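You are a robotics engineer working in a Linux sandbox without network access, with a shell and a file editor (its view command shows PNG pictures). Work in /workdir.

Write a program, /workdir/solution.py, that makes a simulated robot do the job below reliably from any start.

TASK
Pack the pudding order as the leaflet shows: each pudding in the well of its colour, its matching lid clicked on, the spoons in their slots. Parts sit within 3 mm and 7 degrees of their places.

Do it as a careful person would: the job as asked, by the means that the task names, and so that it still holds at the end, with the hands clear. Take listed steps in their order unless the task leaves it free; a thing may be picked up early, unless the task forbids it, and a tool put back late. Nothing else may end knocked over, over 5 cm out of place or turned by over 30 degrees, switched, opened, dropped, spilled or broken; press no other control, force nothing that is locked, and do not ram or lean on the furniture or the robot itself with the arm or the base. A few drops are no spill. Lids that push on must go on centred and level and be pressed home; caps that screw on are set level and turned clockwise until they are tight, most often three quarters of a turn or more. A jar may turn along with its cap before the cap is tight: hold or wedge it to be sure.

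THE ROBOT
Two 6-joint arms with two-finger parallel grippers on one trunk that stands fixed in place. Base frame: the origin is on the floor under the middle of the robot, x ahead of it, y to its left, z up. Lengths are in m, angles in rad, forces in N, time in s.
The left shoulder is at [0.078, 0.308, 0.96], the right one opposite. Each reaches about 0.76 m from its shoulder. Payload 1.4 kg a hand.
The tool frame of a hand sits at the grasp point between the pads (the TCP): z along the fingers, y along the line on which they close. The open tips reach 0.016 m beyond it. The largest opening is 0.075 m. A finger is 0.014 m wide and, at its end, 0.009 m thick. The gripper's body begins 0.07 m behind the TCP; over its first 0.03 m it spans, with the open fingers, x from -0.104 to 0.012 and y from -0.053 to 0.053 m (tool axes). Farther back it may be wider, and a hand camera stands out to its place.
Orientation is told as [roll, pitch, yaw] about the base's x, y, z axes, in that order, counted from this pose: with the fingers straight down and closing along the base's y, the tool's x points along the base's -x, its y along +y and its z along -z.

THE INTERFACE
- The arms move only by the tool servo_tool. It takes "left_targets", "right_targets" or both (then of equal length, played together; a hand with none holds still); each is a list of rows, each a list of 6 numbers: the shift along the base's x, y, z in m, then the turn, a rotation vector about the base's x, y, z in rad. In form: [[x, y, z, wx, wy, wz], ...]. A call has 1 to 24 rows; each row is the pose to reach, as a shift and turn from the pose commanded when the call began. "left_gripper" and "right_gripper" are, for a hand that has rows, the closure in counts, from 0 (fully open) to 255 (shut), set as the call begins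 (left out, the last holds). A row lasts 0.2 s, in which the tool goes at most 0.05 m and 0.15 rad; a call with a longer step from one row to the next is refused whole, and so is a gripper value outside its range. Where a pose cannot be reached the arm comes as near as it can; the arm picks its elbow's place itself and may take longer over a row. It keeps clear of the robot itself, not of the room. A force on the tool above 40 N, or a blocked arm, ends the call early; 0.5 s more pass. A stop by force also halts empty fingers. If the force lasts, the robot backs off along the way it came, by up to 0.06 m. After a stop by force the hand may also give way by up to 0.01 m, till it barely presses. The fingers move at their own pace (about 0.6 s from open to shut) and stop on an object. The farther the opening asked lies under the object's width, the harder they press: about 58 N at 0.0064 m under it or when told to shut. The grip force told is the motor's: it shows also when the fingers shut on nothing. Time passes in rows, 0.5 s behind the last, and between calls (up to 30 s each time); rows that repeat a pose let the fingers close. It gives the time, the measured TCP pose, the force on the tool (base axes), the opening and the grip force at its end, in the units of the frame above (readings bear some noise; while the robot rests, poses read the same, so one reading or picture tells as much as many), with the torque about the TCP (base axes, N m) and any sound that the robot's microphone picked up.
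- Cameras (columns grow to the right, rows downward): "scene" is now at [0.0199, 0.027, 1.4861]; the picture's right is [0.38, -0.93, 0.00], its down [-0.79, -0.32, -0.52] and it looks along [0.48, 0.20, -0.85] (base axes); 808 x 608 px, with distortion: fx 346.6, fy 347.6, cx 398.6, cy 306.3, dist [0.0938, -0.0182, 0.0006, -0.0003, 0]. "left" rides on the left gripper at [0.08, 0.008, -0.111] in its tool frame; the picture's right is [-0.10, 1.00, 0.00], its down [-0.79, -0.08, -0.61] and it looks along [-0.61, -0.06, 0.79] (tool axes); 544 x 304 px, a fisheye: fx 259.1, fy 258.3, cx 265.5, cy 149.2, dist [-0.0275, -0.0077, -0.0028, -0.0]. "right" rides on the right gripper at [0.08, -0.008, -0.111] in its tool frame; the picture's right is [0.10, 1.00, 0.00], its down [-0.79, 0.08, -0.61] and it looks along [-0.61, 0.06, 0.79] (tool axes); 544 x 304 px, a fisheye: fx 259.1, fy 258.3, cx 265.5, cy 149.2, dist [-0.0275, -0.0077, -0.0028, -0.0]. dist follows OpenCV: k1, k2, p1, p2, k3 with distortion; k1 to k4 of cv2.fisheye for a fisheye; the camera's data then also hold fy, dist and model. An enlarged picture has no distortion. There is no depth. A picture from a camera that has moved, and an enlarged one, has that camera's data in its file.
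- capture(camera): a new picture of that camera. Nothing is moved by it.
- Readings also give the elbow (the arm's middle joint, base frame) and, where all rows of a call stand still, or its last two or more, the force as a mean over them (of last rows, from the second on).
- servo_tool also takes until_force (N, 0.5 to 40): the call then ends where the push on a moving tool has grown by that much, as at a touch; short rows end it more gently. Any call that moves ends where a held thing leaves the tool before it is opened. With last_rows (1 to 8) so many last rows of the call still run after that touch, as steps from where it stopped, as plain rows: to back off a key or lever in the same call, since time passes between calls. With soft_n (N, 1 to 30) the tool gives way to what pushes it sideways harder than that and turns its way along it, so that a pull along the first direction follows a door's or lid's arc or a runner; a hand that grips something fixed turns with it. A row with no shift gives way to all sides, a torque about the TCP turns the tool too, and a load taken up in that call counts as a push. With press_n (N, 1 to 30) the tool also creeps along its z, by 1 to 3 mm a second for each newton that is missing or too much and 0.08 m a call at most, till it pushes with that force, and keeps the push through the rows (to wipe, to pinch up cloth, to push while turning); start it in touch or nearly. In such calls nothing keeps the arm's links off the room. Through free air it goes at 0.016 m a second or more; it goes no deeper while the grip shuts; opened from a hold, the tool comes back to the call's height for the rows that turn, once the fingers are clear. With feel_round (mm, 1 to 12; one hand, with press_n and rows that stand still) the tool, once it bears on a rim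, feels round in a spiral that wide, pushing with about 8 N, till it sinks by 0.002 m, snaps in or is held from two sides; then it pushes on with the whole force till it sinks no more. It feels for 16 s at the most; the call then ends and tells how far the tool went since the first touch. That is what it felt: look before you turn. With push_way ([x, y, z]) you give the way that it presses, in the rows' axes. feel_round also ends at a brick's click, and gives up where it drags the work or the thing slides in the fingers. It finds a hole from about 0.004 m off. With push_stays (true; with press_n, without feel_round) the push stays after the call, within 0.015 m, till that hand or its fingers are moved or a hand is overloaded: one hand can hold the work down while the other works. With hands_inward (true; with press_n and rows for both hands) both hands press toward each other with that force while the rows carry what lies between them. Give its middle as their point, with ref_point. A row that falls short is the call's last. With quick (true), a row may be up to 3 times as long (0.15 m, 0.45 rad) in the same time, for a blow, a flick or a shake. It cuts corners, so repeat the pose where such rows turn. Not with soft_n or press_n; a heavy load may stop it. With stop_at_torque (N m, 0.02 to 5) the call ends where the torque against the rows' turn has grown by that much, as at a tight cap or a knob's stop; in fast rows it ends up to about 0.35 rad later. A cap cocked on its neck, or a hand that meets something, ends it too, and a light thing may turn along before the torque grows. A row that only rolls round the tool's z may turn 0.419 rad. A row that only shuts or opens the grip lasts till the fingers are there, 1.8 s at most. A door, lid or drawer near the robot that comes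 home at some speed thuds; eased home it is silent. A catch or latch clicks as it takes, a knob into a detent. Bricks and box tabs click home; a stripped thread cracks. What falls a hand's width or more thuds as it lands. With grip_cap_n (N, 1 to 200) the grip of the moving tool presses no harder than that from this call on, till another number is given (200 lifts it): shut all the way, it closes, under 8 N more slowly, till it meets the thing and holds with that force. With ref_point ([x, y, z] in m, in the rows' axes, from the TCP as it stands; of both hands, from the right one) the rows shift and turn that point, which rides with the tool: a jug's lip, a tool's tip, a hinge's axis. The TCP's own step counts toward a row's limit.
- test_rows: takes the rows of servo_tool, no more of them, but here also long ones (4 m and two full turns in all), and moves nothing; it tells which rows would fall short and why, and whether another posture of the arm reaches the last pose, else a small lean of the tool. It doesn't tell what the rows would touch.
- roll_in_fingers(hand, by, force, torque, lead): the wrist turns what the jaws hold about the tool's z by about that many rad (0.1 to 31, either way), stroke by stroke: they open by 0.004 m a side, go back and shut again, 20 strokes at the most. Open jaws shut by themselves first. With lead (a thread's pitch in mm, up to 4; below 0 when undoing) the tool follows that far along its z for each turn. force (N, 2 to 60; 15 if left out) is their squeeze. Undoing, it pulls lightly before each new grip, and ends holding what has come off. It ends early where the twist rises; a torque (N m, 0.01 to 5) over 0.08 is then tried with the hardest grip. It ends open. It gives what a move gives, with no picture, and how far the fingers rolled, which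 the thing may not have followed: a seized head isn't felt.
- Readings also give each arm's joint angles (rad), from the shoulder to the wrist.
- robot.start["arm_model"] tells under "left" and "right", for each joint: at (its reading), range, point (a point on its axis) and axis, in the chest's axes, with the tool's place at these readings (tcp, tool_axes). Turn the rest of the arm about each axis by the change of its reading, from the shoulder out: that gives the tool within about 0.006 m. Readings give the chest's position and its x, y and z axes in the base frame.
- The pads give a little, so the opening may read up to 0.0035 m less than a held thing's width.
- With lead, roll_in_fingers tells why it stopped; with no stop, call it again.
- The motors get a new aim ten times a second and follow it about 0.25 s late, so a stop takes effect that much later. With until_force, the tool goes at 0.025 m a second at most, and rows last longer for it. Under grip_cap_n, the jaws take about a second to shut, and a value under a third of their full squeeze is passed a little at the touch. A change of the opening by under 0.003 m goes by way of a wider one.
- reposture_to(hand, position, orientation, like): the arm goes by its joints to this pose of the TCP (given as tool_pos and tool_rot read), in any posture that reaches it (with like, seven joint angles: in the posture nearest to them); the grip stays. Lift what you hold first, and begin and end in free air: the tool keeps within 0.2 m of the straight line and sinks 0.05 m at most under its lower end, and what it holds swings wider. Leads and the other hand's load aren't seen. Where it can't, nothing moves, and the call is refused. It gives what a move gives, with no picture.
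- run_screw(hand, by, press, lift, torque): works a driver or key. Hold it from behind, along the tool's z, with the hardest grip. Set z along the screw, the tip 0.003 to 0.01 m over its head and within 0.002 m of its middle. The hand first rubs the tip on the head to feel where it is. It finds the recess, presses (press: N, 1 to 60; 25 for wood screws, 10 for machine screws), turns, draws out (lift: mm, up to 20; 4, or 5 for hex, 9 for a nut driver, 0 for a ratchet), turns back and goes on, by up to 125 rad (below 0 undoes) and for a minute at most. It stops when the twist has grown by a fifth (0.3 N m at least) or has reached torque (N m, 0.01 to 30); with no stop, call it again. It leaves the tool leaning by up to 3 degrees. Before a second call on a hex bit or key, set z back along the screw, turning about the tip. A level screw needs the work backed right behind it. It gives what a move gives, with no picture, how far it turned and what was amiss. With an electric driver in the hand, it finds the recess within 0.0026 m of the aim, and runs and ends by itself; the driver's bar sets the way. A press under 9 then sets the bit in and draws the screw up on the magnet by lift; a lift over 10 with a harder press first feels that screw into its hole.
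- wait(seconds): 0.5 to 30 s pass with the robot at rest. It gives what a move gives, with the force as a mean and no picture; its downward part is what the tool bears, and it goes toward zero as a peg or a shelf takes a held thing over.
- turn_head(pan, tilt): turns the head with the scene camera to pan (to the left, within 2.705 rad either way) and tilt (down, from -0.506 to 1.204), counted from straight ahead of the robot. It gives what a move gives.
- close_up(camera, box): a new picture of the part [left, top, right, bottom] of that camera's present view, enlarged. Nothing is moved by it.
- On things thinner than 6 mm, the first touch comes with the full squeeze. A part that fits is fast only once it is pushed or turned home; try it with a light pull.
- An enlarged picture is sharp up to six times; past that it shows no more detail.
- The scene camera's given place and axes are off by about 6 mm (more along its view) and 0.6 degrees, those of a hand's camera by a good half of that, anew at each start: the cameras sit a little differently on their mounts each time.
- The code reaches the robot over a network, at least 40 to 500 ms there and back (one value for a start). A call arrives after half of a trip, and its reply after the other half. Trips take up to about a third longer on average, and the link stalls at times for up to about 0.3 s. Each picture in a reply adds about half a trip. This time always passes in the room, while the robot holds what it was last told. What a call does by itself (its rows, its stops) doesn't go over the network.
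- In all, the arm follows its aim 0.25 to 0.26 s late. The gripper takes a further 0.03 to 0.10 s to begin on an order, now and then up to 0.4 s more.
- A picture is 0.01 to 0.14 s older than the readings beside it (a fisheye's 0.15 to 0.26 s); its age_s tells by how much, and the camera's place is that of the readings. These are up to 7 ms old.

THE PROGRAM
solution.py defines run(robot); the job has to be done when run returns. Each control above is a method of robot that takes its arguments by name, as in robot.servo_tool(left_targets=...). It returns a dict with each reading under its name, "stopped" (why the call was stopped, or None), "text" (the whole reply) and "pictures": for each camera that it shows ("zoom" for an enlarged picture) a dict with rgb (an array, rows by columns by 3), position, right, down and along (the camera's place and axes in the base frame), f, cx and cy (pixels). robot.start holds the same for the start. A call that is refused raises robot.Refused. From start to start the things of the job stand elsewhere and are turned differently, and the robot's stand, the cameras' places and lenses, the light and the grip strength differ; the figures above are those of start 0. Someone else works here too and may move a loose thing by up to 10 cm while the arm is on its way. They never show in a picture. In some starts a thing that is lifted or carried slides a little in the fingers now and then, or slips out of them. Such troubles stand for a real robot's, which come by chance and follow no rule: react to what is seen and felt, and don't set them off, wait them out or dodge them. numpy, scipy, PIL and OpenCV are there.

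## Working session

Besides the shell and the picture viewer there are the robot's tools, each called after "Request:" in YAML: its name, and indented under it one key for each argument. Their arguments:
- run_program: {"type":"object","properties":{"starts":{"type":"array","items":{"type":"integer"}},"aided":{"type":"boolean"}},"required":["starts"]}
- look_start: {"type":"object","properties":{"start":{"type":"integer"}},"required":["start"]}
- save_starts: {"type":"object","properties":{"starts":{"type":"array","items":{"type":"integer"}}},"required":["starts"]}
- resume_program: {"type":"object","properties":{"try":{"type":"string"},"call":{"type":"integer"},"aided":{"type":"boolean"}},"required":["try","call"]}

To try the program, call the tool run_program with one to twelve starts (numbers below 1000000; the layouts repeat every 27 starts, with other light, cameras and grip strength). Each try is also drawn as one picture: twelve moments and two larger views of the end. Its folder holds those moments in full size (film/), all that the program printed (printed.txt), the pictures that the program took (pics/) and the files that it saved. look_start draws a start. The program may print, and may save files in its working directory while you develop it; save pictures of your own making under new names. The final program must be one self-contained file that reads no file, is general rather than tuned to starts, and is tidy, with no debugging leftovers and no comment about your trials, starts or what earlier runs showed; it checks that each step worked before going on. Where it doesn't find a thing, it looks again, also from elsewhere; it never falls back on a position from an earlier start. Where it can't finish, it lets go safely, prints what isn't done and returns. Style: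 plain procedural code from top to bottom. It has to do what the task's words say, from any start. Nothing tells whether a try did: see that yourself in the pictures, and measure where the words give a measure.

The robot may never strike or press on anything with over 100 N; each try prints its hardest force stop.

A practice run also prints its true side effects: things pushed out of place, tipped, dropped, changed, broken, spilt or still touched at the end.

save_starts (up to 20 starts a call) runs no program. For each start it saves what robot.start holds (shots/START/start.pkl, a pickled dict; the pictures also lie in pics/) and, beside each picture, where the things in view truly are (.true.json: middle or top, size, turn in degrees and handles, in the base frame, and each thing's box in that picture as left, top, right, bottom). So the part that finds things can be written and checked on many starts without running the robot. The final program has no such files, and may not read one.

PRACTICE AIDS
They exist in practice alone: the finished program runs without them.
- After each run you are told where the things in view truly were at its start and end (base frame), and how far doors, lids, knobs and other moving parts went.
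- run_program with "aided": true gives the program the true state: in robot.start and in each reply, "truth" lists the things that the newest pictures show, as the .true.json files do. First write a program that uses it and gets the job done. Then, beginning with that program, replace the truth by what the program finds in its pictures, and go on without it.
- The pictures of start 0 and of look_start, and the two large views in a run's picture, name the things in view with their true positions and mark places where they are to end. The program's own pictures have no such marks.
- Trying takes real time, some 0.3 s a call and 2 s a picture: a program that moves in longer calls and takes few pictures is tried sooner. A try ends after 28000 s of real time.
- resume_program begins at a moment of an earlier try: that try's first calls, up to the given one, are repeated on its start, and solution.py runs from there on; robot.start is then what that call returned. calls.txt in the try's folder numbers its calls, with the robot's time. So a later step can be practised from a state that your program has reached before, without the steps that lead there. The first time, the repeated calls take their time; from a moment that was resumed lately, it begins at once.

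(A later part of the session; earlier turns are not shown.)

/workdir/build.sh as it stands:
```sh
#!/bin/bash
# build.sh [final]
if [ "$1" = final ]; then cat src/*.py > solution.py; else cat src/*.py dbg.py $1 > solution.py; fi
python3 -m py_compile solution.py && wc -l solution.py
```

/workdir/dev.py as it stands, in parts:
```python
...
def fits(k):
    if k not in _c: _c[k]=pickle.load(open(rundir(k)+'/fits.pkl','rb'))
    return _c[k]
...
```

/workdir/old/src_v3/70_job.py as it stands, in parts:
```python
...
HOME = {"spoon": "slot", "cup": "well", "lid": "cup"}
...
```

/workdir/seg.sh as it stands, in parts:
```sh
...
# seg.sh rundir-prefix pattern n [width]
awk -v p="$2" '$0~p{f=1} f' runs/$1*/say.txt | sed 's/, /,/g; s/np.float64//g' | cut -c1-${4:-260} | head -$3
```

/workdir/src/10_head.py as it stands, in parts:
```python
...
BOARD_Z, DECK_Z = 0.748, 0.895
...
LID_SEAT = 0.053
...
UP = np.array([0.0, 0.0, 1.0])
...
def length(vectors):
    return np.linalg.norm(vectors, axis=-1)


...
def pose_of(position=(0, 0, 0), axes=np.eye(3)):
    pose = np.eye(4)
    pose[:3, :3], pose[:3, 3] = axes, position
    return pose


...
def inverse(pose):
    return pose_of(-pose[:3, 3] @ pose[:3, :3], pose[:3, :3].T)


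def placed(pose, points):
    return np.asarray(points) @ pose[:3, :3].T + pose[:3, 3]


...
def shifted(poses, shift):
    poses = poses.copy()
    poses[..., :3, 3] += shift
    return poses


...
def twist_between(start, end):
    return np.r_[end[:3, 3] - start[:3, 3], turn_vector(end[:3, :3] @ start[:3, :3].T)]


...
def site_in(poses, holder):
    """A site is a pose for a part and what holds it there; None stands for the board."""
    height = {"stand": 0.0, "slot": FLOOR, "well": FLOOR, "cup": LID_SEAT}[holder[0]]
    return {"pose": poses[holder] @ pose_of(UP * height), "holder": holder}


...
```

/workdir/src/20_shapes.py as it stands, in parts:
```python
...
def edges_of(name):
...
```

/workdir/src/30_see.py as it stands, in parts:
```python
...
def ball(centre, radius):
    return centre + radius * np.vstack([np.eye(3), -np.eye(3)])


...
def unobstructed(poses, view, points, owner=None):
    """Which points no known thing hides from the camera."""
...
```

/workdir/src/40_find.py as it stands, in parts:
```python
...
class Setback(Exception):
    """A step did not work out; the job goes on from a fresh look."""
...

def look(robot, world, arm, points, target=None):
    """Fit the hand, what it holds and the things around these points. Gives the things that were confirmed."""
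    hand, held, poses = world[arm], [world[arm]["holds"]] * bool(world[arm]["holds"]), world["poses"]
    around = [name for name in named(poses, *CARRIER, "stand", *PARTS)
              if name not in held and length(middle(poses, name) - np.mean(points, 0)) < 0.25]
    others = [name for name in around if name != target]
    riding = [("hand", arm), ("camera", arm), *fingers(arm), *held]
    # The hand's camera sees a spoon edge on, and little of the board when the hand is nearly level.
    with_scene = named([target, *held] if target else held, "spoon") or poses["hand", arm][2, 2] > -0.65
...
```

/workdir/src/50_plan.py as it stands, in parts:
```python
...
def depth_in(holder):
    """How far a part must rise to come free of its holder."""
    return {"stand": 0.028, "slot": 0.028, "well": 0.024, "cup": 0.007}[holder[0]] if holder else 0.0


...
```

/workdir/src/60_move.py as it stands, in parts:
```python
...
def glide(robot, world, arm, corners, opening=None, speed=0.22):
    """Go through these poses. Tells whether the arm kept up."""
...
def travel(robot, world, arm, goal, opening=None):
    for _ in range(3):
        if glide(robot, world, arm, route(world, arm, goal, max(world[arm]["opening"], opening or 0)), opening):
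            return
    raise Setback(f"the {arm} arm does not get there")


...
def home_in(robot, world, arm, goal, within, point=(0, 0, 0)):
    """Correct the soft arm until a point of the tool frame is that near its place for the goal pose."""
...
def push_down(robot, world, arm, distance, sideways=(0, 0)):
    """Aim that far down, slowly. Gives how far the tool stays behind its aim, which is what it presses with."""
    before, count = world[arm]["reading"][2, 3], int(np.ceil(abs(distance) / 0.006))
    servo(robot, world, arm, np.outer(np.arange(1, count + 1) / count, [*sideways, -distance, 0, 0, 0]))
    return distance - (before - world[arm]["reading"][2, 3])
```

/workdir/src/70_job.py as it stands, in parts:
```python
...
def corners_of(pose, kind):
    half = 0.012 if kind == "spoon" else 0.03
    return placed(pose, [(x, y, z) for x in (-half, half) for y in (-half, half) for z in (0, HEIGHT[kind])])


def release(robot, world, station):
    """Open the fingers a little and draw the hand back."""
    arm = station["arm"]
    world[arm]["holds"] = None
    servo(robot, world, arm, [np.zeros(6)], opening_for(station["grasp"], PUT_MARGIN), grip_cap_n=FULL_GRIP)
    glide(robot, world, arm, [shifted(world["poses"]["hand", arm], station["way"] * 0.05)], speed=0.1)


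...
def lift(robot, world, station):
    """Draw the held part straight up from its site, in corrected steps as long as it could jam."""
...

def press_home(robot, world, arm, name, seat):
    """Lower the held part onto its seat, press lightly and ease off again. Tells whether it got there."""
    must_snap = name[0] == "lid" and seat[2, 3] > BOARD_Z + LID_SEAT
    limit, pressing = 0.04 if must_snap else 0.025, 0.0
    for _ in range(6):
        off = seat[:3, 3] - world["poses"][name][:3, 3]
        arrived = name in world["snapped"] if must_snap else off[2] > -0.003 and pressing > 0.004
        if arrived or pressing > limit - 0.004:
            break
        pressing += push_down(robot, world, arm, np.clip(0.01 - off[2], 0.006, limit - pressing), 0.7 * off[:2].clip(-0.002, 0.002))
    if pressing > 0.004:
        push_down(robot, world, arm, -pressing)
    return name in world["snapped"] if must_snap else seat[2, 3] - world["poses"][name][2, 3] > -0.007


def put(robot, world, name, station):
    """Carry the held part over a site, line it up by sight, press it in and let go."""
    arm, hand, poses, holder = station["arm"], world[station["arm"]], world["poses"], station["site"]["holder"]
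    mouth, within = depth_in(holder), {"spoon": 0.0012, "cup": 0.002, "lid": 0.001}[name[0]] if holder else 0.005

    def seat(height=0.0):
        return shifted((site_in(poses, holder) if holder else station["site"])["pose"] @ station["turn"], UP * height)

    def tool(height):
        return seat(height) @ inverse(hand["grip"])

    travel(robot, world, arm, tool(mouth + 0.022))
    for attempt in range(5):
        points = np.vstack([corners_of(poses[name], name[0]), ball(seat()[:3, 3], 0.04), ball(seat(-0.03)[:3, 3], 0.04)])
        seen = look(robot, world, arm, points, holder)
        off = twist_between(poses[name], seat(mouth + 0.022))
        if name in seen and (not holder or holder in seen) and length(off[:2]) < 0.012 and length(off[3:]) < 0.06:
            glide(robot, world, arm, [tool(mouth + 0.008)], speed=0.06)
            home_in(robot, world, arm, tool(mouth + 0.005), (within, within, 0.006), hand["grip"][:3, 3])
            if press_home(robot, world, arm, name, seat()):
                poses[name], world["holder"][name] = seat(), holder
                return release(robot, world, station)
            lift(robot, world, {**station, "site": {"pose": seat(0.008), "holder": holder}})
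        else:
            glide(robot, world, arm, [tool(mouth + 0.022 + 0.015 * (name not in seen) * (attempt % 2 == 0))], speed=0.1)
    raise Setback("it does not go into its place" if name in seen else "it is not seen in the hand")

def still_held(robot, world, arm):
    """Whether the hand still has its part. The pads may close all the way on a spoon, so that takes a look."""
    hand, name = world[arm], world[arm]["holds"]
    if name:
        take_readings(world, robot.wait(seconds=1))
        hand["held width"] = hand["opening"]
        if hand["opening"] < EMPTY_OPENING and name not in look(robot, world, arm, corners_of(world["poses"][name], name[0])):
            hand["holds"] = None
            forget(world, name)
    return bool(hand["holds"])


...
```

```bash
cd /workdir; for s in 55 63 72 74; do echo == $s; grep "PROBE\|RAISE\|leant\|meet" runs/021_start$s/say.txt | sed 's/^\[[0-9 ]*\] //; s/, /,/g; s/PROBE //' | cut -c1-200; done
```

```text
== 55
50 slot:2 fit53 aim 0 0 homed [0.3,0.1,4.5] seen [0.1,0.9,4.9] [-0.1,0.0,0.1] True push 13.9 lag 4.6 end [2.2,3.4,-4.3]
50 slot:2 fit57 aim 0 -2 homed [0.2,-2.2,3.8] seen [0.4,-1.5,2.6] [-0.3,0.4,-0.1] True push 11.6 lag 0.6 end [2.0,-1.0,-8.4]
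50 slot:2 fit58 aim 1.3 0 homed [1.2,-0.0,4.2] seen [0.5,1.3,2.1] [0.2,-0.1,-0.0] True push 11.1 lag 2.7 end [2.2,2.1,-6.3]
50 slot:2 fit59 aim -1.3 0 homed [-1.4,-0.1,5.9] seen [-1.3,0.3,5.5] [-0.2,-0.0,0.2] True push 14.5 lag 1.7 end [-0.8,0.2,-7.2]
50 slot:2 fit62 aim 0 -4 homed [-0.3,-3.8,6.4] seen [-2.5,-2.3,7.9] [-0.3,0.2,-0.4] True push 16.9 lag 1.3 end [-2.0,-3.8,-7.6]
50 slot:2 fit63 aim 0 1.5 homed [0.3,1.1,4.7] seen [1.0,1.2,14.3] [0.0,0.2,0.5] True push 23.3 lag -0.8 end [1.3,0.7,-9.6]
50 slot:2 fit64 aim 2.6 -1 homed [3.1,-0.6,6.3] seen [2.1,1.1,7.6] [-0.0,0.3,-0.3] True push 16.6 lag -1.2 end [1.7,-0.3,-10.1]
50 slot:2 fit65 aim -2.6 -1 homed [-2.3,-1.6,4.1] seen [-2.8,0.4,4.5] [0.2,-0.0,-0.2] True push 13.5 lag 2.8 end [0.4,2.3,-6.0]
50 slot:2 fit66 aim 0 3 homed [-0.4,3.0,5.6] seen [0.2,3.1,7.0] [-0.1,0.1,-0.1] True push 16.0 lag 0.0 end [0.1,2.2,-8.9]
50 slot:2 fit67 aim 0 0 homed [0.2,0.4,6.6] seen [-0.8,0.4,7.7] [-0.6,0.3,0.1] True push 16.7 lag -1.0 end [-0.4,-0.2,-9.9]
65 slot:3 fit73 aim 0 0 homed [0.0,-0.6,5.7] seen [1.4,0.7,5.1] [-0.6,1.2,0.3] True push 14.1 lag -1.3 end [1.9,0.4,-10.2]
65 slot:3 fit74 aim 0 -2 homed [-0.3,-2.7,5.3] seen [-1.7,-0.5,6.5] [-0.1,0.2,-0.4] True push 15.5 lag -0.6 end [0.1,-0.9,-9.5]
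65 slot:3 fit75 aim 1.3 0 homed [1.7,0.1,5.6] seen [2.4,1.9,6.9] [-0.1,0.4,-0.2] True push 15.9 lag 4.3 end [5.5,5.4,-4.6]
65 slot:3 fit77 aim -1.3 0 homed [-1.0,-0.0,4.2] seen [-3.2,1.5,4.9] [-0.1,0.0,-0.2] True push 13.9 lag 4.3 end [0.4,3.3,-4.6]
65 slot:3 fit79 aim 0 -4 homed [-0.1,-3.9,5.8] seen [-1.5,-2.9,7.1] [-0.3,0.1,-0.3] True push 16.1 lag -0.9 end [-0.1,-2.3,-9.8]
65 slot:3 fit80 aim 0 1.5 homed [-0.8,0.7,3.7] seen [-0.3,2.0,4.6] [0.4,-0.1,0.1] True push 13.6 lag 7.0 end [4.7,6.8,-1.9]
65 slot:3 fit84 aim 2.6 -1 homed [2.4,-0.6,4.7] seen [1.0,0.6,6.3] [-0.3,-0.1,-0.0] True push 15.3 lag -1.7 end [2.4,-0.7,-10.8]
65 slot:3 fit85 aim -2.6 -1 homed [-2.5,-1.3,5.0] seen [-3.1,-1.0,5.9] [-0.1,0.1,0.2] True push 14.9 lag 1.5 end [-0.5,0.5,-7.5]
65 slot:3 fit87 aim 0 3 homed [-0.0,3.2,4.2] seen [-1.1,4.1,5.9] [0.1,-0.2,-0.2] True push 14.9 lag 4.8 end [1.8,6.4,-4.2]
65 slot:3 fit89 aim 0 0 homed [0.4,-0.5,5.7] seen [-1.5,0.6,7.5] [0.2,-0.2,-0.1] True push 16.5 lag 1.8 end [1.8,3.0,-7.2]
== 63
50 slot:2 fit70 aim 0 0 homed [0.4,0.5,5.1] seen [-0.3,0.0,9.7] [-0.0,-0.6,-0.0] True push 18.7 lag 0.7 end [-1.7,-1.5,-8.2]
50 slot:2 fit71 aim 0 -2 homed [0.6,-2.0,5.2] seen [3.4,1.6,5.4] [-0.2,0.0,-0.5] True push 14.4 lag 8.9 end [6.2,7.6,0.1]
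50 slot:2 fit73 aim 1.3 0 homed [1.6,-0.1,4.4] seen [2.6,0.3,5.2] [-0.2,0.3,0.2] True push 14.2 lag 9.2 end [4.0,7.7,0.5]
50 slot:2 fit75 aim -1.3 0 homed [-1.3,0.5,5.9] seen [-0.0,1.3,5.4] [-0.1,0.1,0.4] True push 14.4 lag 2.7 end [-0.2,2.1,-6.3]
50 slot:2 fit76 aim 0 -4 homed [0.1,-4.5,4.8] seen [1.5,-4.6,5.1] [0.0,-0.5,0.7] True push 14.1 lag 0.5 end [0.7,-3.4,-8.5]
50 slot:2 fit77 aim 0 1.5 homed [0.5,1.4,4.7] seen [-0.3,5.1,4.2] [-0.1,0.4,-0.5] True push 13.2 lag 8.7 end [1.5,11.8,0.0]
50 slot:2 fit79 aim 2.6 -1 homed [2.9,-0.3,5.2] seen [2.4,1.2,5.9] [0.0,-0.6,0.3] True push 14.9 lag 9.3 end [4.7,6.7,0.5]
50 slot:2 fit81 aim -2.6 -1 homed [-3.2,-0.5,4.7] seen [-0.5,-0.0,4.6] [-0.3,0.3,0.1] True push 13.6 lag 2.3 end [-1.5,-0.8,-6.7]
50 slot:2 fit82 aim 0 3 homed [0.0,3.3,5.0] seen [2.3,5.1,5.1] [-0.1,0.1,-0.0] True push 14.1 lag 8.7 end [3.0,11.6,-0.1]
50 slot:2 fit84 aim 0 0 homed [0.0,0.2,6.1] seen [1.0,1.0,6.9] [-0.1,-0.1,0.6] True push 15.9 lag 0.1 end [0.2,-1.3,-9.0]
40 slot:3 fit90 aim 0 0 homed [0.9,0.1,4.7] seen [1.0,2.0,4.8] [-0.0,-0.3,0.2] True push 13.8 lag 5.8 end [1.0,4.5,-3.1]
40 slot:3 fit92 aim 0 -2 homed [-0.4,-2.1,4.2] seen [0.1,-0.7,4.2] [-0.1,-0.2,0.2] True push 13.2 lag 1.5 end [0.1,-0.8,-7.6]
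40 slot:3 fit93 aim 1.3 0 homed [0.6,0.3,5.5] seen [3.0,4.0,5.2] [-0.3,0.5,-0.4] True push 14.2 lag 9.3 end [3.5,8.0,0.4]
40 slot:3 fit95 aim -1.3 0 homed [-1.1,-0.3,4.6] seen [0.2,0.1,4.4] [-0.0,0.1,0.3] True push 13.4 lag 6.5 end [1.4,3.4,-2.4]
40 slot:3 fit97 aim 0 -4 homed [0.0,-3.6,4.7] seen [1.3,-2.9,4.3] [-0.2,-0.2,0.2] True push 13.3 lag 1.8 end [0.5,-2.5,-7.2]
40 slot:3 fit98 aim 0 1.5 homed [1.5,3.2,6.9] seen [2.4,5.4,7.4] [-0.3,0.2,0.3] True push 16.4 lag 9.6 end [3.7,10.1,0.7]
40 slot:3 fit100 aim 2.6 -1 homed [1.7,-1.3,3.9] seen [2.3,-0.7,4.5] [-0.1,-0.2,-0.1] True push 13.5 lag 9.3 end [3.5,3.2,0.4]
40 slot:3 fit102 aim -2.6 -1 homed [-2.4,-0.9,5.2] seen [-1.0,-0.5,4.6] [0.1,-0.1,0.5] True push 13.6 lag 2.6 end [-1.2,0.1,-6.4]
40 slot:3 fit103 aim 0 3 homed [0.3,3.4,5.2] seen [2.8,5.6,5.4] [-0.2,0.1,-0.7] True push 14.4 lag 9.0 end [3.7,10.1,0.1]
40 slot:3 fit105 aim 0 0 homed [-0.4,-0.0,4.2] seen [0.3,1.0,4.6] [-0.2,-0.1,-0.1] True push 13.6 lag 6.8 end [1.4,3.0,-2.2]
== 72
58 slot:0 fit70 aim 0 0 homed [-0.1,-1.4,2.2] seen [0.5,0.3,1.4] [0.1,0.0,0.1] True push 10.4 lag 4.8 end [-0.1,0.0,-4.1]
58 slot:0 fit72 aim 0 -2 homed [0.8,-1.2,6.7] seen [0.3,0.8,7.4] [-0.4,0.2,-0.2] True push 16.4 lag 0.3 end [-0.5,-0.0,-8.6]
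58 slot:0 fit73 aim 1.3 0 homed [1.5,-0.5,5.0] seen [2.5,1.8,4.9] [-0.0,0.0,-0.1] True push 13.9 lag 7.0 end [2.7,4.7,-1.9]
58 slot:0 fit77 aim -1.3 0 homed [-1.2,0.2,6.1] seen [1.1,1.3,6.5] [-0.8,0.3,0.3] True push 15.5 lag -0.0 end [-0.1,-1.1,-9.0]
58 slot:0 fit78 aim 0 -4 homed [0.5,-3.3,7.0] seen [0.2,1.1,6.4] [-0.0,0.2,-0.7] True push 15.4 lag 1.5 end [0.5,-0.3,-7.4]
58 slot:0 fit79 aim 0 1.5 homed [0.3,1.6,6.2] seen [2.0,2.9,6.6] [-0.4,0.2,0.2] True push 15.6 lag 1.9 end [1.9,1.9,-7.0]
58 slot:0 fit80 aim 2.6 -1 homed [1.9,-1.1,5.8] seen [-0.2,0.8,4.8] [0.1,0.1,-0.3] True push 13.8 lag 7.0 end [-0.2,0.0,-1.9]
58 slot:0 fit82 aim -2.6 -1 homed [-2.9,-0.7,5.2] seen [0.1,-0.0,4.8] [-0.3,0.0,-0.0] True push 13.8 lag 2.5 end [-0.3,0.4,-6.4]
58 slot:0 fit83 aim 0 3 homed [0.4,3.2,5.7] seen [0.7,4.6,5.3] [-0.3,0.3,0.1] True push 14.3 lag 8.8 end [1.9,7.8,-0.0]
58 slot:0 fit85 aim 0 0 homed [-0.3,0.0,4.9] seen [-2.1,2.1,5.5] [-0.1,-0.1,-0.3] True push 14.5 lag 5.1 end [-0.9,3.5,-3.8]
77 slot:1 fit96 aim 0 0 homed [-0.0,-0.5,5.9] seen [1.0,2.0,5.3] [0.0,0.5,0.3] True push 14.3 lag 2.3 end [0.7,0.2,-6.6]
77 slot:1 fit97 aim 0 -2 homed [-0.4,-1.8,6.6] seen [0.6,-0.1,5.8] [0.1,0.2,-0.0] True push 14.8 lag 0.2 end [-0.5,-2.7,-8.8]
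77 slot:1 fit98 aim 1.3 0 homed [2.0,0.2,4.9] seen [3.2,3.3,4.7] [-0.1,0.1,0.2] True push 13.7 lag 7.8 end [3.5,6.9,-0.9]
77 slot:1 fit102 aim -1.3 0 homed [-1.4,0.9,5.9] seen [0.2,2.5,5.4] [-0.3,0.4,0.6] True push 14.4 lag -2.4 end [-0.7,0.0,-11.5]
77 slot:1 fit104 aim 0 -4 homed [0.3,-4.2,3.8] seen [-1.7,-3.8,5.3] [0.2,-0.4,-0.1] True push 14.3 lag 5.2 end [-1.1,-4.8,-3.7]
77 slot:1 fit110 aim 0 1.5 homed [-0.2,1.2,4.5] seen [3.2,2.9,3.7] [0.0,0.0,0.4] True push 12.7 lag 6.1 end [4.2,4.2,-2.7]
77 slot:1 fit116 aim 2.6 -1 homed [2.3,-1.2,5.3] seen [1.2,1.0,6.0] [0.5,0.0,0.1] True push 15.0 lag 0.0 end [0.7,-1.3,-8.9]
77 slot:1 fit119 aim -2.6 -1 homed [-2.7,-0.7,6.1] seen [-0.6,-0.1,6.6] [-0.2,-0.2,-0.0] True push 15.6 lag -0.7 end [-1.6,-2.1,-9.7]
77 slot:1 fit121 aim 0 3 homed [-0.4,2.4,4.9] seen [0.7,5.5,4.3] [0.0,0.1,-0.1] True push 13.3 lag 7.7 end [1.8,7.7,-1.1]
77 slot:1 fit127 aim 0 0 homed [0.6,0.5,5.6] seen [-1.1,2.5,6.6] [0.1,-0.3,-0.3] True push 15.6 lag -0.6 end [-2.9,0.1,-9.6]
== 74
50 slot:2 fit81 aim 0 0 homed [-0.4,-3.4,2.2] seen [1.2,-2.7,1.2] [0.9,-0.2,0.3] True push 10.2 lag 6.6 end [2.9,-0.5,-2.4]
50 slot:2 fit83 aim 0 -2 homed [0.7,-1.7,5.0] seen [0.2,-0.8,5.4] [0.2,-0.3,-0.3] True push 14.4 lag 2.9 end [0.1,0.4,-6.0]
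50 slot:2 fit84 aim 1.3 0 homed [1.0,-1.3,3.8] seen [3.0,0.6,3.6] [0.4,-0.2,-0.2] True push 12.6 lag 8.9 end [5.3,6.3,-0.2]
50 slot:2 fit86 aim -1.3 0 homed [-1.0,0.1,4.7] seen [-0.3,0.8,4.0] [-0.1,0.3,-0.1] True push 13.0 lag 1.1 end [-0.2,0.2,-7.8]
50 slot:2 fit87 aim 0 -4 homed [-0.4,-3.9,6.3] seen [0.3,-2.8,6.1] [-0.3,0.2,-0.5] True push 15.1 lag 2.4 end [1.5,-1.8,-6.5]
50 slot:2 fit88 aim 0 1.5 homed [-0.3,2.0,5.2] seen [1.0,1.8,4.9] [-0.0,-0.2,0.3] True push 13.9 lag 0.7 end [0.0,0.9,-8.2]
50 slot:2 fit89 aim 2.6 -1 homed [3.0,-0.8,6.4] seen [1.9,0.4,6.3] [-0.4,0.4,-0.0] True push 15.3 lag 0.8 end [1.4,0.7,-8.1]
50 slot:2 fit90 aim -2.6 -1 homed [-3.0,-0.5,5.2] seen [-2.3,-0.8,4.7] [-0.3,0.0,0.4] True push 13.7 lag 1.6 end [-2.4,0.4,-7.3]
50 slot:2 fit91 aim 0 3 homed [0.1,3.1,5.2] seen [0.6,3.9,5.1] [-0.3,0.1,-0.1] True push 14.1 lag 0.5 end [-0.0,3.0,-8.4]
50 slot:2 fit92 aim 0 0 homed [-0.3,-1.5,3.4] seen [0.2,-2.0,2.9] [0.2,0.2,0.1] True push 11.9 lag 4.1 end [0.8,1.2,-4.9]
58 slot:3 fit107 aim 0 0 homed [-0.7,-0.1,4.6] seen [-0.0,0.8,4.3] [-0.1,-0.1,0.1] True push 13.3 lag 4.7 end [0.7,1.5,-4.2]
58 slot:3 fit111 aim 0 -2 homed [0.3,-2.0,4.7] seen [0.3,-1.2,4.4] [0.2,0.1,0.1] True push 13.4 lag 1.2 end [0.3,-1.9,-7.7]
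58 slot:3 fit112 aim 1.3 0 homed [1.2,-0.4,4.7] seen [3.0,3.6,4.9] [0.0,0.0,-0.5] True push 13.9 lag 6.6 end [2.5,6.5,-2.3]
58 slot:3 fit115 aim -1.3 0 homed [-0.6,0.3,5.1] seen [1.0,0.2,5.2] [-0.0,0.4,0.1] True push 14.2 lag 1.2 end [0.6,0.3,-7.7]
58 slot:3 fit118 aim 0 -4 homed [0.2,-3.6,5.8] seen [0.4,-0.8,5.5] [0.0,0.2,-0.2] True push 14.5 lag 0.0 end [0.7,-0.9,-8.9]
58 slot:3 fit121 aim 0 1.5 homed [0.1,2.0,5.6] seen [2.3,3.2,5.9] [0.1,0.2,-0.5] True push 14.9 lag 6.6 end [3.3,6.0,-2.3]
58 slot:3 fit123 aim 2.6 -1 homed [2.9,-1.1,6.2] seen [1.8,0.5,6.0] [-0.3,0.4,-0.4] True push 15.0 lag 1.6 end [1.6,0.7,-7.3]
58 slot:3 fit124 aim -2.6 -1 homed [-2.6,-0.4,6.0] seen [-0.6,1.0,5.2] [-0.0,0.2,0.6] True push 14.2 lag 0.6 end [-0.9,0.4,-8.3]
58 slot:3 fit127 aim 0 3 homed [0.4,2.4,3.8] seen [1.5,3.0,3.8] [0.2,0.2,-0.1] True push 12.8 lag 8.8 end [3.7,8.0,-0.2]
58 slot:3 fit129 aim 0 0 homed [-0.7,0.2,5.6] seen [0.2,1.0,5.6] [-0.2,0.1,-0.0] True push 14.6 lag 0.4 end [-0.9,0.2,-8.6]
```

```bash
cd /workdir; python3 - <<'EOF'
s=open('src/70_job.py').read()
a=s.index('def press_home'); b=s.index('def still_held')
new='''def press_home(robot, world, arm, name, seat):
    """Lower the held part onto its seat, press lightly and ease off again. Tells whether it got there. A spoon
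    that catches would turn in the fingers and wedge, so it is hardly pressed; once half in, it drops by itself."""
    must_snap = name[0] == "lid" and seat[2, 3] > BOARD_Z + LID_SEAT
    limit, enough = (0.011, 0.014) if name[0] == "spoon" else (0.04 if must_snap else 0.025, 0.007)
    pressing = 0.0
    for _ in range(10):
        off = seat[:3, 3] - world["poses"][name][:3, 3]
        arrived = name in world["snapped"] if must_snap else off[2] > -0.003 and pressing > 0.004
        if arrived or pressing > limit - 0.004:
            break
        distance = np.clip(0.01 - off[2], 0.004, limit - max(0, pressing))
        pressing += push_down(robot, world, arm, distance, 0.5 * off[:2].clip(-0.002, 0.002) * (off[2] > -0.02 or pressing > 0.003))
    if pressing > 0.004:
        push_down(robot, world, arm, -pressing)
    return name in world["snapped"] if must_snap else world["poses"][name][2, 3] - seat[2, 3] < enough


def put(robot, world, name, station):
    """Carry the held part over a site, line it up by sight, press it in and let go."""
    arm, hand, poses, holder = station["arm"], world[station["arm"]], world["poses"], station["site"]["holder"]
    mouth, within = depth_in(holder), {"spoon": 0.001, "cup": 0.002, "lid": 0.001}[name[0]] if holder else 0.005
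    # A tilted hand gives way forward when it meets something, so a spoon is aimed a little short.
    short = pose_of([0, -0.0018 * station["grasp"]["tool"][1, 2] * (name[0] == "spoon"), 0])

    def seat(height=0.0):
        return shifted((site_in(poses, holder) if holder else station["site"])["pose"] @ station["turn"], UP * height)

    def tool(height):
        return seat(mouth + height) @ short @ inverse(hand["grip"])

    travel(robot, world, arm, tool(0.022))
    for attempt in range(10 if name[0] == "spoon" else 5):
        points = np.vstack([corners_of(poses[name], name[0]), ball(seat()[:3, 3], 0.04), ball(seat(-0.03)[:3, 3], 0.04)])
        hidden = not holder or not in_sight(poses, arm, holder)
        seen = look(robot, world, arm, np.vstack([points, ball(seat()[:3, 3], 0.08 * hidden)]), holder)
        off = twist_between(poses[name], seat(mouth) @ short)
        if name not in seen or not (hidden or holder in seen) or length(off[:2]) > 0.012 or length(off[3:]) > 0.06:
            glide(robot, world, arm, [tool(0.022 + 0.015 * (name not in seen) * (attempt % 2 == 0))], speed=0.1)
            continue
        if off[2] < -0.012 or length(off[:2] @ seat()[:2, :2] / (0.0014, 0.002)) > 1:
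            if off[2] < -0.012:
                glide(robot, world, arm, [tool(0.008)], speed=0.06)
            home_in(robot, world, arm, tool(0.005), (within, within, 0.005), hand["grip"][:3, 3])
            if name[0] == "spoon":
                continue
        if press_home(robot, world, arm, name, seat()):
            poses[name], world["holder"][name] = seat(), holder
            return release(robot, world, station)
        lift(robot, world, {**station, "site": {"pose": seat(0.004), "holder": holder}})
    raise Setback("it does not go into its place" if name in seen else "it is not seen in the hand")


'''
open('src/70_job.py','w').write(s[:a]+new+s[b:])
s=open('src/40_find.py').read()
s=s.replace('''def look(robot, world, arm, points, target=None):''','''def in_sight(poses, arm, name):
    """Whether more than a sliver of a thing is in the hand camera's free line of sight."""
    return unobstructed(poses, {"camera": ("camera", arm)}, placed(poses[name], edges_of(name)[:, 0]), name).mean() > 0.1


def look(robot, world, arm, points, target=None):''')
open('src/40_find.py','w').write(s)
EOF
cat > tmp/m.py <<'EOF'
import sys; sys.path.insert(0,'.')
from dev import *
for k in ('19.60','19.68','18.58'):
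  F=fits(k); last=None
  for i,r in enumerate(F):
    held=[(n,h[1]) for n,h in r['holder'].items() if h and h[0]=='hand' and n[0]!='spoon']
    if not held or held[0]==last: continue
    last=held[0]; n,arm=last; h=(HOME[n[0]],n[1]); P=r['out']
    print(k,i,n,round(unobstructed(P,{"camera":("camera",arm)},placed(P[h],edges_of(h)[:,0]),h).mean(),2),r['support'].get((arm,h)))
EOF
python3 tmp/m.py
```

```text
19.60 415 ('cup', 'matcha') 0.56 [266. 253.]
19.60 431 ('cup', 'cocoa') 0.51 [222. 197.]
19.60 443 ('cup', 'berry') 0.55 [274. 248.]
19.60 451 ('lid', 'matcha') 0.71 [107. 103.]
19.60 459 ('lid', 'cocoa') 0.0 [0. 0.]
19.60 573 ('lid', 'berry') 0.55 [92. 92.]
19.68 80 ('cup', 'matcha') 0.53 [241. 225.]
19.68 84 ('cup', 'mango') 0.55 [278. 258.]
19.68 97 ('cup', 'cocoa') 0.57 [293. 270.]
19.68 106 ('lid', 'matcha') 0.7 [106. 101.]
19.68 111 ('lid', 'mango') 0.84 [119. 114.]
19.68 115 ('lid', 'cocoa') 0.0 [0. 0.]
18.58 93 ('cup', 'matcha') 0.52 [238. 229.]
18.58 97 ('cup', 'mango') 0.52 [239. 231.]
18.58 101 ('cup', 'cocoa') 0.53 [247. 236.]
18.58 105 ('cup', 'berry') 0.51 [222. 215.]
18.58 109 ('lid', 'matcha') 0.58 [95. 92.]
18.58 113 ('lid', 'mango') 0.79 [114. 105.]
18.58 117 ('lid', 'cocoa') 0.66 [103.  99.]
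18.58 121 ('lid', 'berry') 0.91 [128. 117.]
```

```bash
cd /workdir; sed -i 's/name).mean() > 0.1$/name).mean() > 0.3/' src/40_find.py; grep -h END runs/019_*/say.txt; ./build.sh
```

```text
[111 290] END real 727 cpu 128
[310 844] END real 1692 cpu 270
[444 910] END real 1941 cpu 339
[292 763] END real 1603 cpu 240
[387 800] END real 1746 cpu 285
[442 1116] END real 2077 cpu 328
[511 1041] END real 2275 cpu 405
[346 828] END real 1790 cpu 318
[428 926] END real 1929 cpu 364
[6 11] END real 14 cpu 1
1656 solution.py
```

Request:
run_program:
  starts: [55,60,63,72,73,74,84,88]

```text
start 55: the program ran to its end; ended at 735 s after 306 calls; force stops 0; side effects: none; picture: runs/022_start55/film.png
truly, at the start (base frame, m): matcha pudding middle [0.522, 0.15, 0.778], turned -52.0 degrees; mango pudding middle [0.645, 0.146, 0.778], turned 149.0 degrees; berry pudding middle [0.564, 0.287, 0.778], turned -152.0 degrees; cocoa pudding middle [0.675, -0.103, 0.778], turned -43.0 degrees; birch spoon middle [0.679, 0.028, 0.795], turned -135.0 degrees; birch spoon middle [0.636, -0.014, 0.795], turned -135.0 degrees; birch spoon middle [0.382, -0.269, 0.795], turned -135.0 degrees; birch spoon middle [0.339, -0.311, 0.795], turned -135.0 degrees; green pudding lid middle [0.251, -0.319, 0.755], turned -64.0 degrees; yellow pudding lid middle [0.281, -0.156, 0.755], turned 123.0 degrees; pink pudding lid middle [0.485, -0.279, 0.755], turned 64.0 degrees; brown pudding lid middle [0.342, -0.235, 0.755], turned 49.0 degrees; pulp carrier middle [0.417, -0.049, 0.764], turned -135.0 degrees; pudding board middle [0.456, -0.088, 0.758], turned -135.0 degrees; slim battery pack middle [0.488, -0.375, 1.353], turned -135.0 degrees; slim battery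 pack middle [0.449, -0.414, 1.353], turned -135.0 degrees
truly, at the end (base frame, m): matcha pudding middle [0.47, -0.034, 0.782], turned -74.0 degrees; mango pudding middle [0.405, -0.099, 0.782], turned 114.0 degrees; berry pudding middle [0.408, 0.027, 0.782], turned 174.0 degrees; cocoa pudding middle [0.342, -0.037, 0.782], turned -18.0 degrees; birch spoon middle [0.438, -0.153, 0.799], turned -135.0 degrees; birch spoon middle [0.467, -0.125, 0.799], turned -134.0 degrees; birch spoon middle [0.522, -0.067, 0.799], turned -135.0 degrees; birch spoon middle [0.494, -0.095, 0.799], turned -135.0 degrees; green pudding lid middle [0.47, -0.034, 0.812], turned 97.0 degrees; yellow pudding lid middle [0.405, -0.099, 0.812], turned 138.0 degrees; pink pudding lid middle [0.408, 0.027, 0.812], turned 120.0 degrees; brown pudding lid middle [0.342, -0.037, 0.812], turned 141.0 degrees
cup berry - it is not where it was seen
The order is packed.

start 60: the program ran to its end; ended at 661 s after 306 calls; force stops 0; side effects: none; picture: runs/022_start60/film.png
truly, at the start (base frame, m): matcha pudding middle [0.534, 0.073, 0.778], turned 136.0 degrees; mango pudding middle [0.643, 0.255, 0.778], turned -44.0 degrees; berry pudding middle [0.692, 0.071, 0.778], turned -115.0 degrees; cocoa pudding middle [0.522, 0.174, 0.778], turned 6.0 degrees; birch spoon middle [0.714, -0.007, 0.795], turned -135.0 degrees; birch spoon middle [0.672, -0.049, 0.795], turned -135.0 degrees; birch spoon middle [0.417, -0.304, 0.795], turned -135.0 degrees; birch spoon middle [0.375, -0.346, 0.795], turned -135.0 degrees; green pudding lid middle [0.426, -0.419, 0.755], turned -112.0 degrees; yellow pudding lid middle [0.523, -0.281, 0.755], turned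 128.0 degrees; pink pudding lid middle [0.366, -0.269, 0.755], turned -23.0 degrees; brown pudding lid middle [0.202, -0.23, 0.755], turned -135.0 degrees; pulp carrier middle [0.453, -0.085, 0.764], turned -135.0 degrees; pudding board middle [0.491, -0.124, 0.758], turned -135.0 degrees; pudding order leaflet middle [0.74, -0.343, 0.873], turned -136.0 degrees
truly, at the end (base frame, m): matcha pudding middle [0.505, -0.071, 0.782], turned 122.0 degrees; mango pudding middle [0.44, -0.135, 0.782], turned -90.0 degrees; berry pudding middle [0.443, -0.008, 0.782], turned -134.0 degrees; cocoa pudding middle [0.378, -0.073, 0.782], turned -29.0 degrees; birch spoon middle [0.531, -0.132, 0.799], turned -135.0 degrees; birch spoon middle [0.56, -0.104, 0.799], turned -135.0 degrees; birch spoon middle [0.502, -0.16, 0.799], turned -135.0 degrees; birch spoon middle [0.473, -0.187, 0.799], turned -135.0 degrees; green pudding lid middle [0.505, -0.071, 0.812], turned -111.0 degrees; yellow pudding lid middle [0.44, -0.135, 0.812], turned 89.0 degrees; pink pudding lid middle [0.443, -0.008, 0.812], turned 54.0 degrees; brown pudding lid middle [0.378, -0.073, 0.812], turned -6.0 degrees
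The order is packed.

start 63: the program ran to its end; ended at 692 s after 352 calls; force stops 0; side effects: none; picture: runs/022_start63/film.png
truly, at the start (base frame, m): matcha pudding middle [0.599, 0.218, 0.778], turned 109.0 degrees; mango pudding middle [0.605, 0.062, 0.778], turned 80.0 degrees; berry pudding middle [0.442, 0.122, 0.778], turned -109.0 degrees; cocoa pudding middle [0.67, -0.086, 0.778], turned -114.0 degrees; birch spoon middle [0.643, -0.007, 0.795], turned -135.0 degrees; birch spoon middle [0.601, -0.049, 0.795], turned -135.0 degrees; birch spoon middle [0.346, -0.304, 0.795], turned -135.0 degrees; birch spoon middle [0.304, -0.346, 0.795], turned -135.0 degrees; green pudding lid middle [0.246, -0.277, 0.755], turned 144.0 degrees; yellow pudding lid middle [0.481, -0.238, 0.755], turned -110.0 degrees; pink pudding lid middle [0.245, -0.403, 0.755], turned -152.0 degrees; brown pudding lid middle [0.36, -0.424, 0.755], turned 63.0 degrees; pulp carrier middle [0.382, -0.085, 0.764], turned -135.0 degrees; pudding board middle [0.421, -0.124, 0.758], turned -135.0 degrees; pudding order leaflet middle [0.669, -0.349, 0.873], turned -137.0 degrees; slim battery pack middle [0.453, -0.41, 1.353], turned -135.0 degrees
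truly, at the end (base frame, m): matcha pudding middle [0.433, -0.07, 0.782], turned 73.0 degrees; mango pudding middle [0.369, -0.136, 0.782], turned 49.0 degrees; berry pudding middle [0.37, -0.01, 0.782], turned -130.0 degrees; cocoa pudding middle [0.305, -0.075, 0.782], turned -91.0 degrees; birch spoon middle [0.431, -0.161, 0.799], turned -134.0 degrees; birch spoon middle [0.401, -0.188, 0.799], turned -134.0 degrees; birch spoon middle [0.458, -0.132, 0.799], turned -134.0 degrees; birch spoon middle [0.486, -0.104, 0.799], turned -135.0 degrees; green pudding lid middle [0.433, -0.07, 0.812], turned 171.0 degrees; yellow pudding lid middle [0.369, -0.136, 0.812], turned -30.0 degrees; pink pudding lid middle [0.37, -0.01, 0.812], turned -17.0 degrees; brown pudding lid middle [0.305, -0.075, 0.812], turned 175.0 degrees
The order is packed.

start 72: the program ran to its end; ended at 815 s after 363 calls; force stops 0; side effects: none; picture: runs/022_start72/film.png
truly, at the start (base frame, m): matcha pudding middle [0.499, 0.161, 0.778], turned 96.0 degrees; mango pudding middle [0.653, -0.078, 0.778], turned 168.0 degrees; berry pudding middle [0.755, 0.191, 0.778], turned -41.0 degrees; cocoa pudding middle [0.622, 0.226, 0.778], turned -152.0 degrees; birch spoon middle [0.714, 0.064, 0.795], turned -135.0 degrees; birch spoon middle [0.672, 0.021, 0.795], turned -135.0 degrees; birch spoon middle [0.417, -0.233, 0.795], turned -135.0 degrees; birch spoon middle [0.375, -0.276, 0.795], turned -135.0 degrees; green pudding lid middle [0.358, -0.129, 0.755], turned -102.0 degrees; yellow pudding lid middle [0.265, -0.095, 0.755], turned -135.0 degrees; pink pudding lid middle [0.548, -0.179, 0.755], turned 107.0 degrees; brown pudding lid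 middle [0.294, -0.351, 0.755], turned 94.0 degrees; pulp carrier middle [0.453, -0.014, 0.764], turned -135.0 degrees; pudding board middle [0.491, -0.053, 0.758], turned -135.0 degrees
truly, at the end (base frame, m): matcha pudding middle [0.504, 0.001, 0.782], turned 79.0 degrees; mango pudding middle [0.44, -0.064, 0.782], turned 150.0 degrees; berry pudding middle [0.442, 0.063, 0.782], turned -64.0 degrees; cocoa pudding middle [0.379, -0.002, 0.782], turned 171.0 degrees; birch spoon middle [0.531, -0.062, 0.799], turned -134.0 degrees; birch spoon middle [0.559, -0.033, 0.799], turned -135.0 degrees; birch spoon middle [0.501, -0.088, 0.799], turned -135.0 degrees; birch spoon middle [0.474, -0.118, 0.799], turned -134.0 degrees; green pudding lid middle [0.504, 0.001, 0.812], turned -142.0 degrees; yellow pudding lid middle [0.44, -0.064, 0.812], turned -116.0 degrees; pink pudding lid middle [0.442, 0.063, 0.812], turned 108.0 degrees; brown pudding lid middle [0.379, -0.002, 0.812], turned -163.0 degrees
The order is packed.

start 73: the program ran to its end; ended at 658 s after 313 calls; force stops 0; side effects: none; picture: runs/022_start73/film.png
truly, at the start (base frame, m): matcha pudding middle [0.613, 0.073, 0.778], turned -2.0 degrees; mango pudding middle [0.701, -0.073, 0.778], turned 117.0 degrees; berry pudding middle [0.574, 0.206, 0.778], turned -17.0 degrees; cocoa pudding middle [0.538, -0.21, 0.778], turned -42.0 degrees; birch spoon middle [0.672, 0.021, 0.795], turned -135.0 degrees; birch spoon middle [0.417, -0.233, 0.795], turned -135.0 degrees; birch spoon middle [0.375, -0.276, 0.795], turned -135.0 degrees; green pudding lid middle [0.301, -0.071, 0.755], turned 97.0 degrees; yellow pudding lid middle [0.353, -0.163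, 0.755], turned 177.0 degrees; pink pudding lid middle [0.466, -0.26, 0.755], turned 36.0 degrees; brown pudding lid middle [0.328, -0.339, 0.755], turned 41.0 degrees; pulp carrier middle [0.453, -0.014, 0.764], turned -135.0 degrees; pudding board middle [0.491, -0.053, 0.758], turned -135.0 degrees; pudding order leaflet middle [0.742, -0.331, 0.873], turned -128.0 degrees
truly, at the end (base frame, m): matcha pudding middle [0.504, 0.001, 0.782], turned -13.0 degrees; mango pudding middle [0.441, -0.064, 0.782], turned 100.0 degrees; berry pudding middle [0.443, 0.063, 0.782], turned -39.0 degrees; cocoa pudding middle [0.378, -0.003, 0.782], turned -6.0 degrees; birch spoon middle [0.529, -0.06, 0.799], turned -135.0 degrees; birch spoon middle [0.559, -0.033, 0.799], turned -134.0 degrees; birch spoon middle [0.501, -0.088, 0.799], turned -135.0 degrees; birch spoon middle [0.472, -0.117, 0.799], turned -135.0 degrees; green pudding lid middle [0.504, 0.001, 0.812], turned 156.0 degrees; yellow pudding lid middle [0.441, -0.064, 0.812], turned -101.0 degrees; pink pudding lid middle [0.444, 0.063, 0.812], turned 114.0 degrees; brown pudding lid middle [0.378, -0.003, 0.812], turned 138.0 degrees
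The order is packed.

start 74: the program ran to its end; ended at 722 s after 306 calls; force stops 0; side effects: none; picture: runs/022_start74/film.png
truly, at the start (base frame, m): matcha pudding middle [0.494, 0.12, 0.778], turned -67.0 degrees; mango pudding middle [0.759, 0.021, 0.778], turned 119.0 degrees; berry pudding middle [0.666, -0.085, 0.778], turned -3.0 degrees; cocoa pudding middle [0.557, 0.202, 0.778], turned 106.0 degrees; birch spoon middle [0.679, 0.028, 0.795], turned -135.0 degrees; birch spoon middle [0.636, -0.014, 0.795], turned -135.0 degrees; birch spoon middle [0.382, -0.269, 0.795], turned -135.0 degrees; birch spoon middle [0.339, -0.311, 0.795], turned -135.0 degrees; green pudding lid middle [0.281, -0.263, 0.755], turned 55.0 degrees; yellow pudding lid middle [0.454, -0.249, 0.755], turned -56.0 degrees; pink pudding lid middle [0.559, -0.147, 0.755], turned 120.0 degrees; brown pudding lid middle [0.368, -0.206, 0.755], turned 120.0 degrees; pulp carrier middle [0.417, -0.049, 0.764], turned -135.0 degrees; pudding board middle [0.456, -0.088, 0.758], turned -135.0 degrees; slim battery pack middle [0.488, -0.375, 1.353], turned -135.0 degrees; slim battery pack middle [0.449, -0.414, 1.353], turned -135.0 degrees
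truly, at the end (base frame, m): matcha pudding middle [0.469, -0.036, 0.782], turned -84.0 degrees; mango pudding middle [0.403, -0.1, 0.782], turned 166.0 degrees; berry pudding middle [0.407, 0.027, 0.782], turned -10.0 degrees; cocoa pudding middle [0.342, -0.037, 0.782], turned 66.0 degrees; birch spoon middle [0.436, -0.154, 0.799], turned -134.0 degrees; birch spoon middle [0.465, -0.126, 0.799], turned -135.0 degrees; birch spoon middle [0.521, -0.069, 0.799], turned -135.0 degrees; birch spoon middle [0.494, -0.099, 0.799], turned -135.0 degrees; green pudding lid middle [0.469, -0.036, 0.812], turned 140.0 degrees; yellow pudding lid middle [0.403, -0.1, 0.812], turned 42.0 degrees; pink pudding lid middle [0.407, 0.027, 0.812], turned -168.0 degrees; brown pudding lid middle [0.342, -0.037, 0.812], turned 131.0 degrees
The order is packed.

start 84: the program ran to its end; ended at 762 s after 334 calls; force stops 0; side effects: none; picture: runs/022_start84/film.png
truly, at the start (base frame, m): matcha pudding middle [0.534, 0.173, 0.778], turned -135.0 degrees; mango pudding middle [0.776, 0.122, 0.778], turned -46.0 degrees; berry pudding middle [0.587, 0.287, 0.778], turned -77.0 degrees; cocoa pudding middle [0.639, 0.147, 0.778], turned 117.0 degrees; birch spoon middle [0.714, 0.064, 0.795], turned -135.0 degrees; birch spoon middle [0.672, 0.021, 0.795], turned -135.0 degrees; birch spoon middle [0.417, -0.233, 0.795], turned -135.0 degrees; birch spoon middle [0.375, -0.276, 0.795], turned -135.0 degrees; green pudding lid middle [0.332, -0.173, 0.755], turned -74.0 degrees; yellow pudding lid middle [0.532, -0.21, 0.755], turned 67.0 degrees; pink pudding lid middle [0.371, -0.366, 0.755], turned -147.0 degrees; brown pudding lid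 middle [0.297, -0.318, 0.755], turned -33.0 degrees; pulp carrier middle [0.453, -0.014, 0.764], turned -135.0 degrees; pudding board middle [0.491, -0.053, 0.758], turned -135.0 degrees
truly, at the end (base frame, m): matcha pudding middle [0.504, 0.001, 0.782], turned -161.0 degrees; mango pudding middle [0.439, -0.064, 0.782], turned -60.0 degrees; berry pudding middle [0.443, 0.062, 0.782], turned -108.0 degrees; cocoa pudding middle [0.378, -0.003, 0.782], turned 88.0 degrees; birch spoon middle [0.475, -0.119, 0.799], turned -135.0 degrees; birch spoon middle [0.559, -0.033, 0.799], turned -134.0 degrees; birch spoon middle [0.53, -0.061, 0.799], turned -135.0 degrees; birch spoon middle [0.501, -0.089, 0.799], turned -135.0 degrees; green pudding lid middle [0.504, 0.001, 0.812], turned -46.0 degrees; yellow pudding lid middle [0.439, -0.064, 0.812], turned 29.0 degrees; pink pudding lid middle [0.443, 0.062, 0.812], turned -62.0 degrees; brown pudding lid middle [0.378, -0.003, 0.812], turned 43.0 degrees
The order is packed.

start 88: the program ran to its end; ended at 710 s after 332 calls; force stops 0; side effects: none; picture: runs/022_start88/film.png
truly, at the start (base frame, m): matcha pudding middle [0.73, -0.075, 0.778], turned -63.0 degrees; mango pudding middle [0.681, 0.112, 0.778], turned 14.0 degrees; berry pudding middle [0.581, 0.144, 0.778], turned 138.0 degrees; cocoa pudding middle [0.424, 0.072, 0.778], turned -12.0 degrees; birch spoon middle [0.679, -0.042, 0.795], turned -135.0 degrees; birch spoon middle [0.636, -0.085, 0.795], turned -135.0 degrees; birch spoon middle [0.382, -0.339, 0.795], turned -135.0 degrees; birch spoon middle [0.339, -0.382, 0.795], turned -135.0 degrees; green pudding lid middle [0.394, -0.446,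 0.755], turned -89.0 degrees; yellow pudding lid middle [0.519, -0.232, 0.755], turned -133.0 degrees; pink pudding lid middle [0.631, -0.186, 0.755], turned -171.0 degrees; brown pudding lid middle [0.26, -0.408, 0.755], turned 168.0 degrees; pulp carrier middle [0.417, -0.12, 0.764], turned -135.0 degrees; pudding board middle [0.456, -0.159, 0.758], turned -135.0 degrees; slim battery pack middle [0.488, -0.445, 1.353], turned -135.0 degrees; slim battery pack middle [0.449, -0.484, 1.353], turned -135.0 degrees
truly, at the end (base frame, m): matcha pudding middle [0.467, -0.106, 0.782], turned -52.0 degrees; mango pudding middle [0.403, -0.173, 0.782], turned -54.0 degrees; berry pudding middle [0.406, -0.044, 0.782], turned 110.0 degrees; cocoa pudding middle [0.34, -0.109, 0.782], turned -36.0 degrees; birch spoon middle [0.435, -0.225, 0.799], turned -135.0 degrees; birch spoon middle [0.463, -0.197, 0.799], turned -135.0 degrees; birch spoon middle [0.522, -0.142, 0.799], turned -135.0 degrees; birch spoon middle [0.493, -0.17, 0.799], turned -135.0 degrees; green pudding lid middle [0.467, -0.106, 0.812], turned -84.0 degrees; yellow pudding lid middle [0.403, -0.173, 0.812], turned -2.0 degrees; pink pudding lid middle [0.406, -0.044, 0.812], turned -175.0 degrees; brown pudding lid middle [0.34, -0.109, 0.812], turned -82.0 degrees
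The order is packed.
```

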